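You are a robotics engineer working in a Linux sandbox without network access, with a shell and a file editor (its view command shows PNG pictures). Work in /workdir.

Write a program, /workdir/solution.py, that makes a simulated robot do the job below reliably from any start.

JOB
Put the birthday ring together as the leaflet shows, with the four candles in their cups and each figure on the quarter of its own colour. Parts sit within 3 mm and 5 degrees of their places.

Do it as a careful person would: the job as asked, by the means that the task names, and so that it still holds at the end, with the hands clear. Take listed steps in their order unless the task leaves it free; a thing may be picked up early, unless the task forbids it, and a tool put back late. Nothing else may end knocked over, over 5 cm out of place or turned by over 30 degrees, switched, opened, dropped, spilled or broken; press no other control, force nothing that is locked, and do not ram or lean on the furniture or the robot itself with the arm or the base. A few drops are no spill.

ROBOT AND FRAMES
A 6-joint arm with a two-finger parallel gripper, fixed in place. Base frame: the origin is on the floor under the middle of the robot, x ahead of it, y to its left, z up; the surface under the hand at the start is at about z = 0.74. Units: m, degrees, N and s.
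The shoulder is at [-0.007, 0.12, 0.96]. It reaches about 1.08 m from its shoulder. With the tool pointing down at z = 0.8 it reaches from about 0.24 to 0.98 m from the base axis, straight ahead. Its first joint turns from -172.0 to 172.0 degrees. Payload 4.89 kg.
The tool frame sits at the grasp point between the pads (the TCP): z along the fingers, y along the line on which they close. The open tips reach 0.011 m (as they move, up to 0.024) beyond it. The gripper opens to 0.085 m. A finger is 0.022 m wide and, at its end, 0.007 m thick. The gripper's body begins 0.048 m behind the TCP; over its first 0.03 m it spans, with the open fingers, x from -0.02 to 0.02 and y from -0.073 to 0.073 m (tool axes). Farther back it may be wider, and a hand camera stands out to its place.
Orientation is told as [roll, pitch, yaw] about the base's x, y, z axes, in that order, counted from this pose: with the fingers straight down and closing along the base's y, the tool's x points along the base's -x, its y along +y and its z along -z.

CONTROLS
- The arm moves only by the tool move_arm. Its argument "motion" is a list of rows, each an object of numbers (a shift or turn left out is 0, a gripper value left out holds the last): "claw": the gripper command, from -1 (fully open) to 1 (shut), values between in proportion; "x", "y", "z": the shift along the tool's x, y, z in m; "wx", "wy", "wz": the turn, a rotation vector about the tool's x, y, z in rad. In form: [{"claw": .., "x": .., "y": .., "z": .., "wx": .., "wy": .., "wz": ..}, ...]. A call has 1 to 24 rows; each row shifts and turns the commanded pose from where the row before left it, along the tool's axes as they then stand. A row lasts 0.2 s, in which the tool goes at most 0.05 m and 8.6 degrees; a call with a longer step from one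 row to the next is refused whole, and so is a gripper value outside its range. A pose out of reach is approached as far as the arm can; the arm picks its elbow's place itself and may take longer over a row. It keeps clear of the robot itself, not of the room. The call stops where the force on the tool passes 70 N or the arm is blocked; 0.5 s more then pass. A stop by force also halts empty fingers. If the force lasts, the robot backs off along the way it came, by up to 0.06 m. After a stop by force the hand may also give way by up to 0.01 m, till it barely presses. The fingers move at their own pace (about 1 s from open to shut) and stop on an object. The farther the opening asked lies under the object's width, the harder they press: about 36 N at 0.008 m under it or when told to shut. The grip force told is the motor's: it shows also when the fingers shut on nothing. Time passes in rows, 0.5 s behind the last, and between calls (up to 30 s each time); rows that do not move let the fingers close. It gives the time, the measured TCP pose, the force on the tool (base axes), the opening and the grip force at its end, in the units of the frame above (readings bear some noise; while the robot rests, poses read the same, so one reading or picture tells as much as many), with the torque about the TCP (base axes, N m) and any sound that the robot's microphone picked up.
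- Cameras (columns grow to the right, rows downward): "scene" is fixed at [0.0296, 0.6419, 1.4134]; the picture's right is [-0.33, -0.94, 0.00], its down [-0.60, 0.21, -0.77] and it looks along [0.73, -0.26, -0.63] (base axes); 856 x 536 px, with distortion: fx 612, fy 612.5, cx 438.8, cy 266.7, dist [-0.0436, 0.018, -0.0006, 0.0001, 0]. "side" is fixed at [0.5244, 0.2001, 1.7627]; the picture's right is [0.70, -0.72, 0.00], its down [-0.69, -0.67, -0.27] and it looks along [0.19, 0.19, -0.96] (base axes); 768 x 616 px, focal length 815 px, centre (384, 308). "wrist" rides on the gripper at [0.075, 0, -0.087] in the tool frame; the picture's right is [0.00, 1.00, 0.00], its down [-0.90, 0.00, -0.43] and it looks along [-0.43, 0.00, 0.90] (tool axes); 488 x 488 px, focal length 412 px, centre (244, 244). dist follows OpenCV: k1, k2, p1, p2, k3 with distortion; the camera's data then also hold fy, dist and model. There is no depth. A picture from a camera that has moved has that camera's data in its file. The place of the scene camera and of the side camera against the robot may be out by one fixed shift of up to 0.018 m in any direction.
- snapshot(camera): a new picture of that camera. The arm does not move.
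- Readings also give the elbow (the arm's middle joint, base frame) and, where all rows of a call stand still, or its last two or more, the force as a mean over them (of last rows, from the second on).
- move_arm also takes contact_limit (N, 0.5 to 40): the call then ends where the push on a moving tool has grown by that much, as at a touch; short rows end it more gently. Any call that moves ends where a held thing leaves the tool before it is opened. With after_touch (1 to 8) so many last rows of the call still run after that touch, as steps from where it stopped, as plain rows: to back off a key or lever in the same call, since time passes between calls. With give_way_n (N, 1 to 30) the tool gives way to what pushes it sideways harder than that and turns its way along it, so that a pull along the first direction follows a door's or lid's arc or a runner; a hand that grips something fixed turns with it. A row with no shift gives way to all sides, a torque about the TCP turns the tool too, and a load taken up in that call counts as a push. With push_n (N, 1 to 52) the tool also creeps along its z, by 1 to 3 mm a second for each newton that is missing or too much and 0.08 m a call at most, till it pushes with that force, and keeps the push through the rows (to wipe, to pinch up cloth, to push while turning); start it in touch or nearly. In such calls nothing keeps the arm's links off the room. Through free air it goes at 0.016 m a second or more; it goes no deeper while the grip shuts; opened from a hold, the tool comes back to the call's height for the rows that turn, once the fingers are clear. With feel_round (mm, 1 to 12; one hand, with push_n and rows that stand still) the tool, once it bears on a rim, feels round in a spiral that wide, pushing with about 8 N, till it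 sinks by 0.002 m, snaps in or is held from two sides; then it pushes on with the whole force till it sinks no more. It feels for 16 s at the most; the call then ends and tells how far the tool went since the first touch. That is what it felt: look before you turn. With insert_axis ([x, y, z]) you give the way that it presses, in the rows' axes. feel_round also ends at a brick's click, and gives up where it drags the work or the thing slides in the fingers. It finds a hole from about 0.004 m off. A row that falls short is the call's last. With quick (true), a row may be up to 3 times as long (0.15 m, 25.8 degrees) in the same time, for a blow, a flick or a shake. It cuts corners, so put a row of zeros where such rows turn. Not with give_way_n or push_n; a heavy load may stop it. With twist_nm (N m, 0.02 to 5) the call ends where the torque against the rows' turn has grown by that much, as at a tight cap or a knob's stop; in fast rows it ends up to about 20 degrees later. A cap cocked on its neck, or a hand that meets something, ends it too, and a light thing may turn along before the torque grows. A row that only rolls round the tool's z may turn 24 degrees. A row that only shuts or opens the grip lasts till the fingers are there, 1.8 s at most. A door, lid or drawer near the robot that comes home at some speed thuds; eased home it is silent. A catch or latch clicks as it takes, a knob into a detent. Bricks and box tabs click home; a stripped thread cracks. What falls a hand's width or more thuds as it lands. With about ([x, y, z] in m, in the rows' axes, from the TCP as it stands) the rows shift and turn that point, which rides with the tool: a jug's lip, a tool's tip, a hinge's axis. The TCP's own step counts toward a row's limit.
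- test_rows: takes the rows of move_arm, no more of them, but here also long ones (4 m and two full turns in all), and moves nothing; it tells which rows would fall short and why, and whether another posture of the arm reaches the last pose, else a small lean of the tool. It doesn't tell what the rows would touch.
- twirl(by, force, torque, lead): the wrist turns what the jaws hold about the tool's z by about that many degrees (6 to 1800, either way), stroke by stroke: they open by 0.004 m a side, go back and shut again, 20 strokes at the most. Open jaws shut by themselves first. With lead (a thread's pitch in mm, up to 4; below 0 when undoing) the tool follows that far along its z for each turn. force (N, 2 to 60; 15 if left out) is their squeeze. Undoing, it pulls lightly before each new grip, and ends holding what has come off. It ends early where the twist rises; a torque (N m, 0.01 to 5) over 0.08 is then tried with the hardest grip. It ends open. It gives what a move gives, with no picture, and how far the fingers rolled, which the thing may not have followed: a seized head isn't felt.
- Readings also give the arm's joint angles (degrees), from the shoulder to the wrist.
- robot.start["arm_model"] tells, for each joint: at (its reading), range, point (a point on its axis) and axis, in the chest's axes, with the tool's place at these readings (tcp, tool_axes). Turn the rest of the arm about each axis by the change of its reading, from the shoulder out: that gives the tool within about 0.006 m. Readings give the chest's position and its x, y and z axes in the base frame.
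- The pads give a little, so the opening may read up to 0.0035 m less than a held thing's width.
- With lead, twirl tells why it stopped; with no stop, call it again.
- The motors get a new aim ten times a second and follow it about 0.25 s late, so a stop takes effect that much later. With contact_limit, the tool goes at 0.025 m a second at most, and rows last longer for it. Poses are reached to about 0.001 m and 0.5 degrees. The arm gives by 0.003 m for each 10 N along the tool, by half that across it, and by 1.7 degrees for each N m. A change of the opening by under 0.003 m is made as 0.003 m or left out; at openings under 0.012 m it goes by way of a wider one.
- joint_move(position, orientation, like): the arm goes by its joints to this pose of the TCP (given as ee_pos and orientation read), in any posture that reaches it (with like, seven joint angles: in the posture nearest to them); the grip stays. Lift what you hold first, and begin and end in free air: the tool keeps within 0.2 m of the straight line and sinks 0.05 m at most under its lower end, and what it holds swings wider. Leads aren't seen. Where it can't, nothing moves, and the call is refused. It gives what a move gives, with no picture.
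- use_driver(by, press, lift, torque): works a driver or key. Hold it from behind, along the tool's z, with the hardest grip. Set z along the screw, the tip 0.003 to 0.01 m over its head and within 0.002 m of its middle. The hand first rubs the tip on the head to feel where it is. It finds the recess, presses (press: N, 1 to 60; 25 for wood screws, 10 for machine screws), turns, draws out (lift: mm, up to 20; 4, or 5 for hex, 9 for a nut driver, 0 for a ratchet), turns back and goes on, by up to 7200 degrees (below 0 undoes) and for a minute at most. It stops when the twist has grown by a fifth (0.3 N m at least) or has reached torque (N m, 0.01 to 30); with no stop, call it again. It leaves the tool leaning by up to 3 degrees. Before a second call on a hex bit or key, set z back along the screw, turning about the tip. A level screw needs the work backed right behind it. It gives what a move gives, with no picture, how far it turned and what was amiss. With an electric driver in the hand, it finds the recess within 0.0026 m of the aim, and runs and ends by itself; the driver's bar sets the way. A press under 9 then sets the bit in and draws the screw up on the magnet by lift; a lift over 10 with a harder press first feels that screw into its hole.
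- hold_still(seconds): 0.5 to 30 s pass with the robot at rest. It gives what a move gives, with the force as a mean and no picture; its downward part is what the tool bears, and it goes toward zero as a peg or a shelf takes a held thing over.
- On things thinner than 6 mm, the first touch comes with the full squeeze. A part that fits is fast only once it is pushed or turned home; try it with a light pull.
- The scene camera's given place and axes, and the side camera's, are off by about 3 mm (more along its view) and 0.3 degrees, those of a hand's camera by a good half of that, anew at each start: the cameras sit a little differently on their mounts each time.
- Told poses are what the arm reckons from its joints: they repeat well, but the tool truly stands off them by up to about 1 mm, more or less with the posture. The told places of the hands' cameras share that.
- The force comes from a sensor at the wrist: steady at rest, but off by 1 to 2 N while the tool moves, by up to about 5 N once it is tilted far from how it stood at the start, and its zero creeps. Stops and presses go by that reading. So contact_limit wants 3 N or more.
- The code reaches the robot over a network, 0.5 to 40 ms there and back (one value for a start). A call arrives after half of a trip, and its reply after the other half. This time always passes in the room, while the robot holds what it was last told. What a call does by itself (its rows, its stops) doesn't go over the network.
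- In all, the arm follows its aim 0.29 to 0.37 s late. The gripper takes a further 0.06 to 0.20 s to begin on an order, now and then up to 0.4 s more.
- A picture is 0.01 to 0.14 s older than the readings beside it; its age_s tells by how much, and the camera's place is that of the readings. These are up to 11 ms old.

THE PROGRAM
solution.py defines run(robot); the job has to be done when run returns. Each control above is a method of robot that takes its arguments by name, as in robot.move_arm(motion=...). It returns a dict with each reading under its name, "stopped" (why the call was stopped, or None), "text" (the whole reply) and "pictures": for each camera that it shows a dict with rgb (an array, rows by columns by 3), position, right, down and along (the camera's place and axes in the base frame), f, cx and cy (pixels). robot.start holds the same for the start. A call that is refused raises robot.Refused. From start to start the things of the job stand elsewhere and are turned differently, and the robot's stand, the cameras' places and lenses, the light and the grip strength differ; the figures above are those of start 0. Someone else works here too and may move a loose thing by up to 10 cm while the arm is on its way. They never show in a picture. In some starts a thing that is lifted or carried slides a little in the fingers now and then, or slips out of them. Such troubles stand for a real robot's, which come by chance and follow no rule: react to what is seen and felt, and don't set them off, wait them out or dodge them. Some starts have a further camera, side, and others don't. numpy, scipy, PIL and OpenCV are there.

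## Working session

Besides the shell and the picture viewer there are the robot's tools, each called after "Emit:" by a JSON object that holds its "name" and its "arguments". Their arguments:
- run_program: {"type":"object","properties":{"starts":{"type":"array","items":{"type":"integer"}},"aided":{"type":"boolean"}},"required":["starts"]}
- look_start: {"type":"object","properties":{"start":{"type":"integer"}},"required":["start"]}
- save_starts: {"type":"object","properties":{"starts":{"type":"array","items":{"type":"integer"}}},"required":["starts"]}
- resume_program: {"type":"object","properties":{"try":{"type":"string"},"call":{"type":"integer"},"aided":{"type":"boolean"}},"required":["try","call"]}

Start 0 reads:
t: 0.0
ee_pos: [0.3496, 0.3159, 1.083]
orientation: [0.1, -0.1, -0.1]
ft_force: [0.0, 0.0, 0.0]
torque: [0.0, 0.0, 0.0]
grip_width: 0.0851
grasp_force: 0.0
joint angles: [29.2, -11.1, 0.0, 108.8, 97.8, 89.9, 29.3]
elbow: [-0.0151, -0.0339, 1.3771]
chest position: [-0.0, -0.0001, 0.96]
chest axes: [[1.0, 0.0, 0.0], [0.0, 1.0, 0.0], [0.0, 0.0, 1.0]]
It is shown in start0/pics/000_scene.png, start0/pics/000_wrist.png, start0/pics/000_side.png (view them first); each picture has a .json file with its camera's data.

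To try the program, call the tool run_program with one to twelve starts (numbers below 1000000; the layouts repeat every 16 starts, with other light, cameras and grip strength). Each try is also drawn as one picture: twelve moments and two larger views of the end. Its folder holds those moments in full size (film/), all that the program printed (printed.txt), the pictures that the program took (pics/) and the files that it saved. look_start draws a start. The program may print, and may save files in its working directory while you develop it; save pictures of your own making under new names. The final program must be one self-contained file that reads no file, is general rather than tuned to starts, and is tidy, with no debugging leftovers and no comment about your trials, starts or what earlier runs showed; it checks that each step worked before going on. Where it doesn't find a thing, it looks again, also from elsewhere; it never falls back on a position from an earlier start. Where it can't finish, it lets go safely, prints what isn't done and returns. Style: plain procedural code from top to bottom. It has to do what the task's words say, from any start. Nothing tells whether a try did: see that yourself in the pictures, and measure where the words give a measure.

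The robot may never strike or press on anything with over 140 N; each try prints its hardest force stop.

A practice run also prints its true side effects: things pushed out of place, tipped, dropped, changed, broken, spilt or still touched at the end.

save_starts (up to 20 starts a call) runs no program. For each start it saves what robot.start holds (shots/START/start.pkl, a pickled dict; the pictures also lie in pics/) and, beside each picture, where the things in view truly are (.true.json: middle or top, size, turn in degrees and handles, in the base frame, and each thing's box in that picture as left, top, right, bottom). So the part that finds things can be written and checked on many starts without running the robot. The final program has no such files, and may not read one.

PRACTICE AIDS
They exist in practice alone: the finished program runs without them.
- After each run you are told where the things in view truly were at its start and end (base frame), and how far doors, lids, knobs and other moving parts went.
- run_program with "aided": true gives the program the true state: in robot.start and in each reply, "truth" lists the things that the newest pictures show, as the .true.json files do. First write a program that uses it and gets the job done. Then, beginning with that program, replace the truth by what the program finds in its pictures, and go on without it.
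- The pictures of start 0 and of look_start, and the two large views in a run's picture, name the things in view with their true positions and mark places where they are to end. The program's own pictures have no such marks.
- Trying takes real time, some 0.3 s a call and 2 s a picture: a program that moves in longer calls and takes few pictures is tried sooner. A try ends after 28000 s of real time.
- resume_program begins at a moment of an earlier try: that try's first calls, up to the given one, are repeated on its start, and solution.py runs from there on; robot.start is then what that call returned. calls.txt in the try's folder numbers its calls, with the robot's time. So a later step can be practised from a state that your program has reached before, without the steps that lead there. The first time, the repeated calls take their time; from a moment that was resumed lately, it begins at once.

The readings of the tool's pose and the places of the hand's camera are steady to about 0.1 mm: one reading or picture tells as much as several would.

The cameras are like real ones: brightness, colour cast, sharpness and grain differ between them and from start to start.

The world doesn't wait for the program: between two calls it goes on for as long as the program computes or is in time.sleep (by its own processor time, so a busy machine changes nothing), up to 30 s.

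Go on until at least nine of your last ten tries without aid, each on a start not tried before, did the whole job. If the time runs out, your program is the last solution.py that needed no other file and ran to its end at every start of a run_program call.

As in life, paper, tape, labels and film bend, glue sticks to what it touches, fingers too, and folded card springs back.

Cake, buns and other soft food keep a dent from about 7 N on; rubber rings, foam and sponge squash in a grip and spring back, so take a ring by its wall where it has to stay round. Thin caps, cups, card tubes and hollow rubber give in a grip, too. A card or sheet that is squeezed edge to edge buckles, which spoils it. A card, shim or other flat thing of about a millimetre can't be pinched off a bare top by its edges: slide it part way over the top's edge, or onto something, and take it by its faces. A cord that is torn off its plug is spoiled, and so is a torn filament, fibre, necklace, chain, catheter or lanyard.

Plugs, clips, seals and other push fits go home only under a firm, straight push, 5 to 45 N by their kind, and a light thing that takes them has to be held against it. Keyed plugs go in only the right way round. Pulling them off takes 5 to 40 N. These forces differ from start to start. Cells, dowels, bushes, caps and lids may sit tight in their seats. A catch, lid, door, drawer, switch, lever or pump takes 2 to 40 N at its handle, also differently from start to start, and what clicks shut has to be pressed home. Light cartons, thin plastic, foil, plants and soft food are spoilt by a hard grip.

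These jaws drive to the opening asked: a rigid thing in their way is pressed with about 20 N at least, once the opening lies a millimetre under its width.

```bash
cd /workdir && ls -laR . | head -50 && cat start0/pics/*.json && nproc && free -g && python3 -c "import cv2, scipy, numpy; print(cv2.__version__, scipy.__version__, numpy.__version__)"; python3 --version
```

```text
.:
total 16
drwxr-xr-x  4 agent agent 4096 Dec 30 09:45 .
drwxr-xr-x 22 root  root  4096 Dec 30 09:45 ..
drwxr-xr-x  2 agent agent 4096 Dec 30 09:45 pics
drwxr-xr-x  3 agent agent 4096 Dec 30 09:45 start0

./pics:
total 8
drwxr-xr-x 2 agent agent 4096 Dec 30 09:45 .
drwxr-xr-x 4 agent agent 4096 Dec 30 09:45 ..

./start0:
total 12
drwxr-xr-x 3 agent agent 4096 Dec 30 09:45 .
drwxr-xr-x 4 agent agent 4096 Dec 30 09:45 ..
drwxr-xr-x 2 agent agent 4096 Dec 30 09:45 pics

./start0/pics:
total 1836
drwxr-xr-x 2 agent agent   4096 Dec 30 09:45 .
drwxr-xr-x 3 agent agent   4096 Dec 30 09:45 ..
-rw-r--r-- 1 agent agent    275 Jan  1  1970 000_scene.json
-rw-r--r-- 1 agent agent 818434 Jan  1  1970 000_scene.png
-rw-r--r-- 1 agent agent    196 Jan  1  1970 000_side.json
-rw-r--r-- 1 agent agent 648775 Jan  1  1970 000_side.png
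-rw-r--r-- 1 agent agent    195 Jan  1  1970 000_wrist.json
-rw-r--r-- 1 agent agent 386228 Jan  1  1970 000_wrist.png
{"position": [0.0296, 0.6419, 1.4134], "right": [-0.3299, -0.944, 0.0], "down": [-0.5983, 0.2091, -0.7735], "along": [0.7302, -0.2552, -0.6338], "f": 612.0, "cx": 438.8, "cy": 266.7, "fy": 612.5, "dist": [-0.0436, 0.018, -0.0006, 0.0001, 0], "model": "radial", "age_s": 0.03}{"position": [0.5244, 0.2001, 1.7627], "right": [0.6965, -0.7175, 0.0], "down": [-0.6917, -0.6715, -0.266], "along": [0.1908, 0.1853, -0.964], "f": 814.8, "cx": 384.0, "cy": 308.0, "age_s": 0.027}{"position": [0.2741, 0.3158, 1.1699], "right": [0.0021, 1.0, 0.0015], "down": [0.9019, -0.0026, 0.4318], "along": [0.4318, 0.0004, -0.9019], "f": 412.2, "cx": 244.0, "cy": 244.0, "age_s": 0.031}2
               total        used        free      shared  buff/cache   available
Mem:               3           0           3           0           0           3
Swap:              0           0           0
4.12.0 1.16.1 2.3.5
Python 3.13.15
```

View /workdir/start0/pics/000_scene.png

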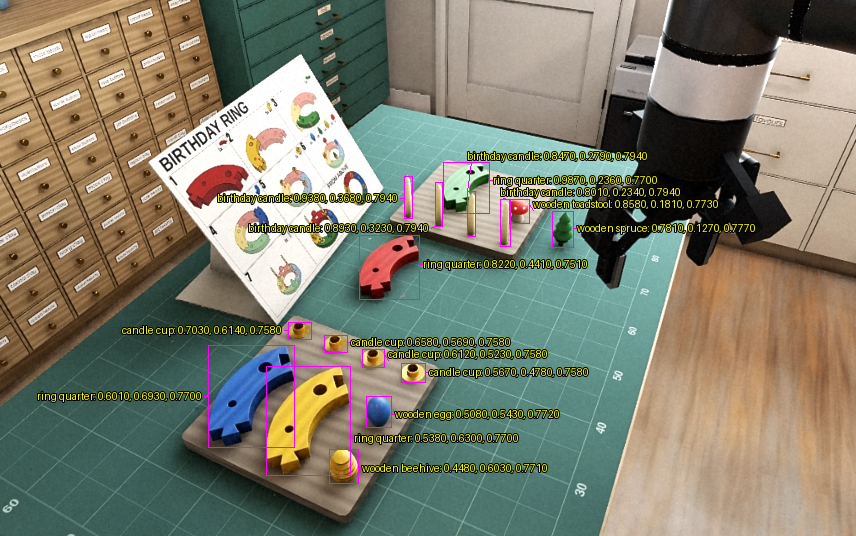

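View /workdir/start0/pics/000_wrist.png

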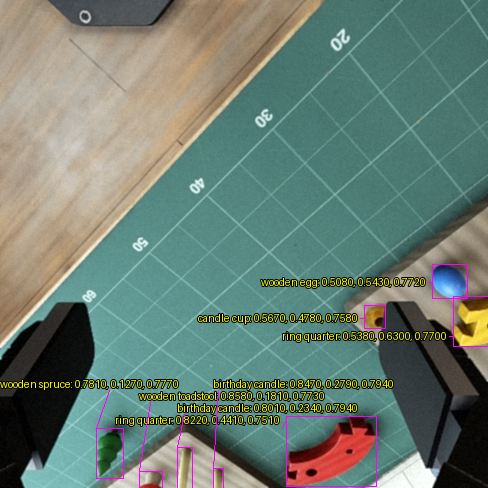

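View /workdir/start0/pics/000_side.png

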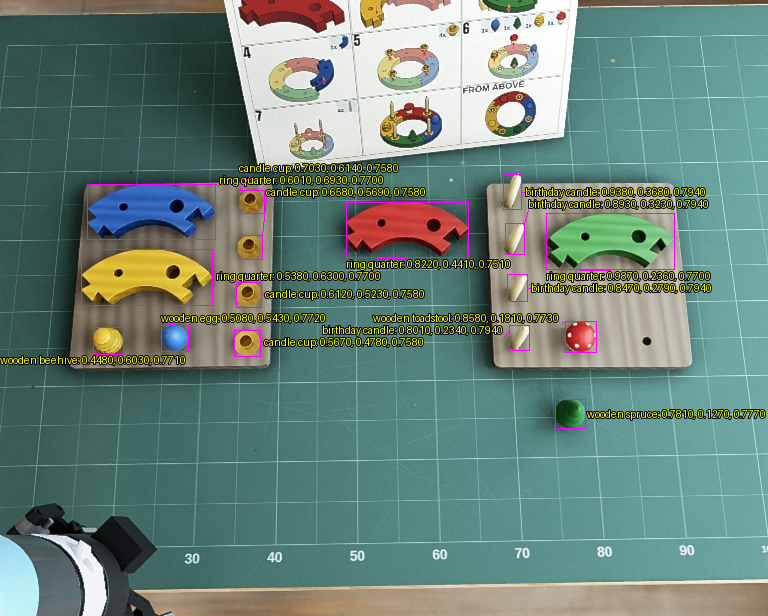

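Emit:
{"name": "save_starts", "arguments": {"starts": [0,1,2,3,4,5,6,7,8,9,10,11,12,13,14,15]}}

```text
shots/0: start.pkl, pics/000_scene.true.json, pics/000_wrist.true.json, pics/000_side.true.json
shots/1: start.pkl, pics/000_scene.true.json, pics/000_wrist.true.json, pics/000_side.true.json
shots/2: start.pkl, pics/000_scene.true.json, pics/000_wrist.true.json, pics/000_side.true.json
shots/3: start.pkl, pics/000_scene.true.json, pics/000_wrist.true.json, pics/000_side.true.json
shots/4: start.pkl, pics/000_scene.true.json, pics/000_wrist.true.json, pics/000_side.true.json
shots/5: start.pkl, pics/000_scene.true.json, pics/000_wrist.true.json, pics/000_side.true.json
shots/6: start.pkl, pics/000_scene.true.json, pics/000_wrist.true.json, pics/000_side.true.json
shots/7: start.pkl, pics/000_scene.true.json, pics/000_wrist.true.json, pics/000_side.true.json
shots/8: start.pkl, pics/000_scene.true.json, pics/000_wrist.true.json, pics/000_side.true.json
shots/9: start.pkl, pics/000_scene.true.json, pics/000_wrist.true.json, pics/000_side.true.json
shots/10: start.pkl, pics/000_scene.true.json, pics/000_wrist.true.json, pics/000_side.true.json
shots/11: start.pkl, pics/000_scene.true.json, pics/000_wrist.true.json, pics/000_side.true.json
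shots/12: start.pkl, pics/000_scene.true.json, pics/000_wrist.true.json, pics/000_side.true.json
shots/13: start.pkl, pics/000_scene.true.json, pics/000_wrist.true.json, pics/000_side.true.json
shots/14: start.pkl, pics/000_scene.true.json, pics/000_wrist.true.json, pics/000_side.true.json
shots/15: start.pkl, pics/000_scene.true.json, pics/000_wrist.true.json, pics/000_side.true.json
```

```bash
cd /workdir && ls -R shots | head -40
```

```text
shots:
0
1
10
11
12
13
14
15
2
3
4
5
6
7
8
9

shots/0:
pics
start.pkl

shots/0/pics:
000_scene.json
000_scene.png
000_scene.true.json
000_side.json
000_side.png
000_side.true.json
000_wrist.json
000_wrist.png
000_wrist.true.json

shots/1:
pics
start.pkl

shots/1/pics:
000_scene.json
000_scene.png
```

```bash
cd /workdir && cat shots/0/pics/000_side.true.json; echo; python3 -c "
import pickle
s=pickle.load(open('shots/0/start.pkl','rb'))
for k,v in s.items():
    if k=='pictures':
        for c,p in v.items(): print(c,{kk:(vv.shape if kk=='rgb' else vv) for kk,vv in p.items()})
    else: print(k,':',v)
"
```

```text
{"time_s": 0.0, "things": [{"name": "ring quarter", "centre": [0.822, 0.441, 0.751], "size": [0.162, 0.069, 0.022], "yaw": -49.0, "tilt": 0, "foot_top_z": [0.74, 0.762], "box": [346, 202, 468, 257]}, {"name": "candle cup", "centre": [0.567, 0.478, 0.758], "size": [0.033, 0.033, 0.026], "yaw": -45.0, "tilt": 0, "foot_top_z": [0.745, 0.771], "box": [234, 330, 260, 356]}, {"name": "birthday candle", "centre": [0.801, 0.234, 0.794], "size": [0.013, 0.013, 0.1], "yaw": -46.0, "tilt": 0, "foot_top_z": [0.744, 0.844], "box": [509, 325, 529, 350]}, {"name": "wooden toadstool", "centre": [0.858, 0.181, 0.773], "size": [0.038, 0.038, 0.056], "yaw": -46.0, "tilt": 0, "foot_top_z": [0.745, 0.801], "box": [565, 321, 596, 352]},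 {"name": "ring quarter", "centre": [0.538, 0.63, 0.77], "size": [0.162, 0.069, 0.022], "yaw": -45.0, "tilt": 0, "foot_top_z": [0.759, 0.781], "box": [81, 249, 212, 305]}, {"name": "candle cup", "centre": [0.612, 0.523, 0.758], "size": [0.033, 0.033, 0.026], "yaw": -45.0, "tilt": 0, "foot_top_z": [0.745, 0.771], "box": [236, 282, 261, 307]}, {"name": "birthday candle", "centre": [0.847, 0.279, 0.794], "size": [0.013, 0.013, 0.1], "yaw": -46.0, "tilt": 0, "foot_top_z": [0.744, 0.844], "box": [507, 274, 527, 301]}, {"name": "wooden beehive", "centre": [0.448, 0.603, 0.771], "size": [0.033, 0.033, 0.051], "yaw": -45.0, "tilt": 0, "foot_top_z": [0.745, 0.796], "box": [93, 327, 123, 354]}, {"name": "ring quarter", "centre": [0.987, 0.236, 0.77], "size": [0.162, 0.069, 0.022], "yaw": -46.0, "tilt": 0, "foot_top_z": [0.759, 0.781], "box": [546, 213, 674, 269]}, {"name": "candle cup", "centre": [0.658, 0.569, 0.758], "size": [0.033, 0.033, 0.026], "yaw": -45.0, "tilt": 0, "foot_top_z": [0.745, 0.771], "box": [237, 235, 262, 259]}, {"name": "birthday candle", "centre": [0.893, 0.323, 0.794], "size": [0.013, 0.013, 0.1], "yaw": -46.0, "tilt": 0, "foot_top_z": [0.744, 0.844], "box": [505, 223, 524, 254]}, {"name": "wooden spruce", "centre": [0.781, 0.127, 0.777], "size": [0.036, 0.036, 0.074], "yaw": -31.0, "tilt": 0, "foot_top_z": [0.74, 0.814], "box": [555, 399, 585, 428]}, {"name": "ring quarter", "centre": [0.601, 0.693, 0.77], "size": [0.162, 0.069, 0.022], "yaw": -45.0, "tilt": 0, "foot_top_z": [0.759, 0.781], "box": [87, 184, 215, 239]}, {"name": "candle cup", "centre": [0.703, 0.614, 0.758], "size": [0.033, 0.033, 0.026], "yaw": -45.0, "tilt": 0, "foot_top_z": [0.745, 0.771], "box": [239, 190, 264, 213]}, {"name": "birthday candle", "centre": [0.938, 0.368, 0.794], "size":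 [0.013, 0.013, 0.1], "yaw": -46.0, "tilt": 0, "foot_top_z": [0.744, 0.844], "box": [503, 174, 521, 209]}, {"name": "wooden egg", "centre": [0.508, 0.543, 0.772], "size": [0.032, 0.032, 0.055], "yaw": -45.0, "tilt": 0, "foot_top_z": [0.745, 0.8], "box": [161, 325, 188, 351]}]}
stopped : None
text : t: 0.0
ee_pos: [0.3496, 0.3159, 1.083]
orientation: [0.1, -0.1, -0.1]
ft_force: [0.0, 0.0, 0.0]
torque: [0.0, 0.0, 0.0]
grip_width: 0.0851
grasp_force: 0.0
joint angles: [29.2, -11.1, 0.0, 108.8, 97.8, 89.9, 29.3]
elbow: [-0.0151, -0.0339, 1.3771]
chest position: [-0.0, -0.0001, 0.96]
chest axes: [[1.0, 0.0, 0.0], [0.0, 1.0, 0.0], [0.0, 0.0, 1.0]]
t : 0.0
ee_pos : [0.3496, 0.3159, 1.083]
orientation : [0.1, -0.1, -0.1]
ft_force : [0.0, 0.0, 0.0]
torque : [0.0, 0.0, 0.0]
grip_width : 0.0851
grasp_force : 0.0
joint angles : [29.2, -11.1, 0.0, 108.8, 97.8, 89.9, 29.3]
elbow : [-0.0151, -0.0339, 1.3771]
chest position : [-0.0, -0.0001, 0.96]
chest axes : [[1.0, 0.0, 0.0], [0.0, 1.0, 0.0], [0.0, 0.0, 1.0]]
scene {'position': array([0.0296, 0.6419, 1.4134]), 'right': array([-0.3299, -0.944 ,  0.    ]), 'down': array([-0.5983,  0.2091, -0.7735]), 'along': array([ 0.7302, -0.2552, -0.6338]), 'f': 612.0, 'cx': 438.8, 'cy': 266.7, 'fy': 612.5, 'dist': array([-0.0436,  0.018 , -0.0006,  0.0001,  0.    ]), 'model': 'radial', 'age_s': 0.03, 'rgb': (536, 856, 3)}
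wrist {'position': array([0.2741, 0.3158, 1.1699]), 'right': array([0.0021, 1.    , 0.0015]), 'down': array([ 0.9019, -0.0026,  0.4318]), 'along': array([ 4.318e-01,  4.000e-04, -9.019e-01]), 'f': 412.2, 'cx': 244.0, 'cy': 244.0, 'age_s': 0.031, 'rgb': (488, 488, 3)}
side {'position': array([0.5244, 0.2001, 1.7627]), 'right': array([ 0.6965, -0.7175,  0.    ]), 'down': array([-0.6917, -0.6715, -0.266 ]), 'along': array([ 0.1908,  0.1853, -0.964 ]), 'f': 814.8, 'cx': 384.0, 'cy': 308.0, 'age_s': 0.027, 'rgb': (616, 768, 3)}
arm_model : {'at': [29.19, -11.15, 0.0, 108.78, 97.77, 89.94, 29.32], 'range': [[-170.0, 170.0], [-95.0, 112.0], [0.0, 0.0], [2.0, 164.0], [-66.0, 273.0], [-170.0, 170.0], [-175.0, 175.0]], 'point': [[0.06, 0.0, 0.0], [-0.0073, 0.1205, 0.0], [-0.0073, 0.1205, 0.0], [-0.0151, -0.034, 0.417], [0.324, 0.1555, 0.3649], [0.2621, 0.2664, 0.3649], [0.3495, 0.3154, 0.2651]], 'axis': [[0.0, 0.0, 1.0], [-0.4878, 0.873, 0.0], [0.0, 0.0, 0.0], [-0.4878, 0.873, 0.0], [0.4878, -0.873, 0.0], [-0.873, -0.4878, -0.0024], [0.0016, 0.0021, -1.0]], 'slides': [False, False, False, False, False, False, False], 'tcp': [0.3498, 0.3157, 0.1231], 'tool_axes': [[-1.0, 0.0022, -0.0015], [0.0022, 1.0, 0.0021], [0.0016, 0.0021, -1.0]]}
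```

```bash
cd /workdir && mkdir -p v && python3 -c "
import cv2,numpy as np
for cam in ['scene','side','wrist']:
  for g in range(2):
    ims=[]
    for i in range(g*8,g*8+8):
        im=cv2.imread(f'shots/{i}/pics/000_{cam}.png')
        print(cam,i,im.shape)
        im=cv2.resize(im,(640,420) if cam!='wrist' else (420,420),interpolation=cv2.INTER_AREA)
        cv2.putText(im,str(i),(5,25),0,1,(0,0,255),2)
        ims.append(im)
    ims.append(ims[0]*0)
    cv2.imwrite(f'v/{cam}{g}.jpg',np.vstack([np.hstack(ims[j*3:j*3+3]) for j in range(3)]))
"
```

```text
scene 0 (536, 856, 3)
scene 1 (536, 856, 3)
scene 2 (536, 856, 3)
scene 3 (536, 856, 3)
scene 4 (536, 856, 3)
scene 5 (536, 856, 3)
scene 6 (536, 856, 3)
scene 7 (536, 856, 3)
scene 8 (536, 856, 3)
scene 9 (536, 856, 3)
scene 10 (536, 856, 3)
scene 11 (536, 856, 3)
scene 12 (536, 856, 3)
scene 13 (536, 856, 3)
scene 14 (536, 856, 3)
scene 15 (536, 856, 3)
side 0 (616, 768, 3)
side 1 (616, 768, 3)
side 2 (616, 768, 3)
side 3 (616, 768, 3)
side 4 (616, 768, 3)
side 5 (616, 768, 3)
side 6 (616, 768, 3)
side 7 (616, 768, 3)
side 8 (616, 768, 3)
side 9 (616, 768, 3)
side 10 (616, 768, 3)
side 11 (616, 768, 3)
side 12 (616, 768, 3)
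side 13 (616, 768, 3)
side 14 (616, 768, 3)
side 15 (616, 768, 3)
wrist 0 (488, 488, 3)
wrist 1 (488, 488, 3)
wrist 2 (488, 488, 3)
wrist 3 (488, 488, 3)
wrist 4 (488, 488, 3)
wrist 5 (488, 488, 3)
wrist 6 (488, 488, 3)
wrist 7 (488, 488, 3)
wrist 8 (488, 488, 3)
wrist 9 (488, 488, 3)
wrist 10 (488, 488, 3)
wrist 11 (488, 488, 3)
wrist 12 (488, 488, 3)
wrist 13 (488, 488, 3)
wrist 14 (488, 488, 3)
wrist 15 (488, 488, 3)
```

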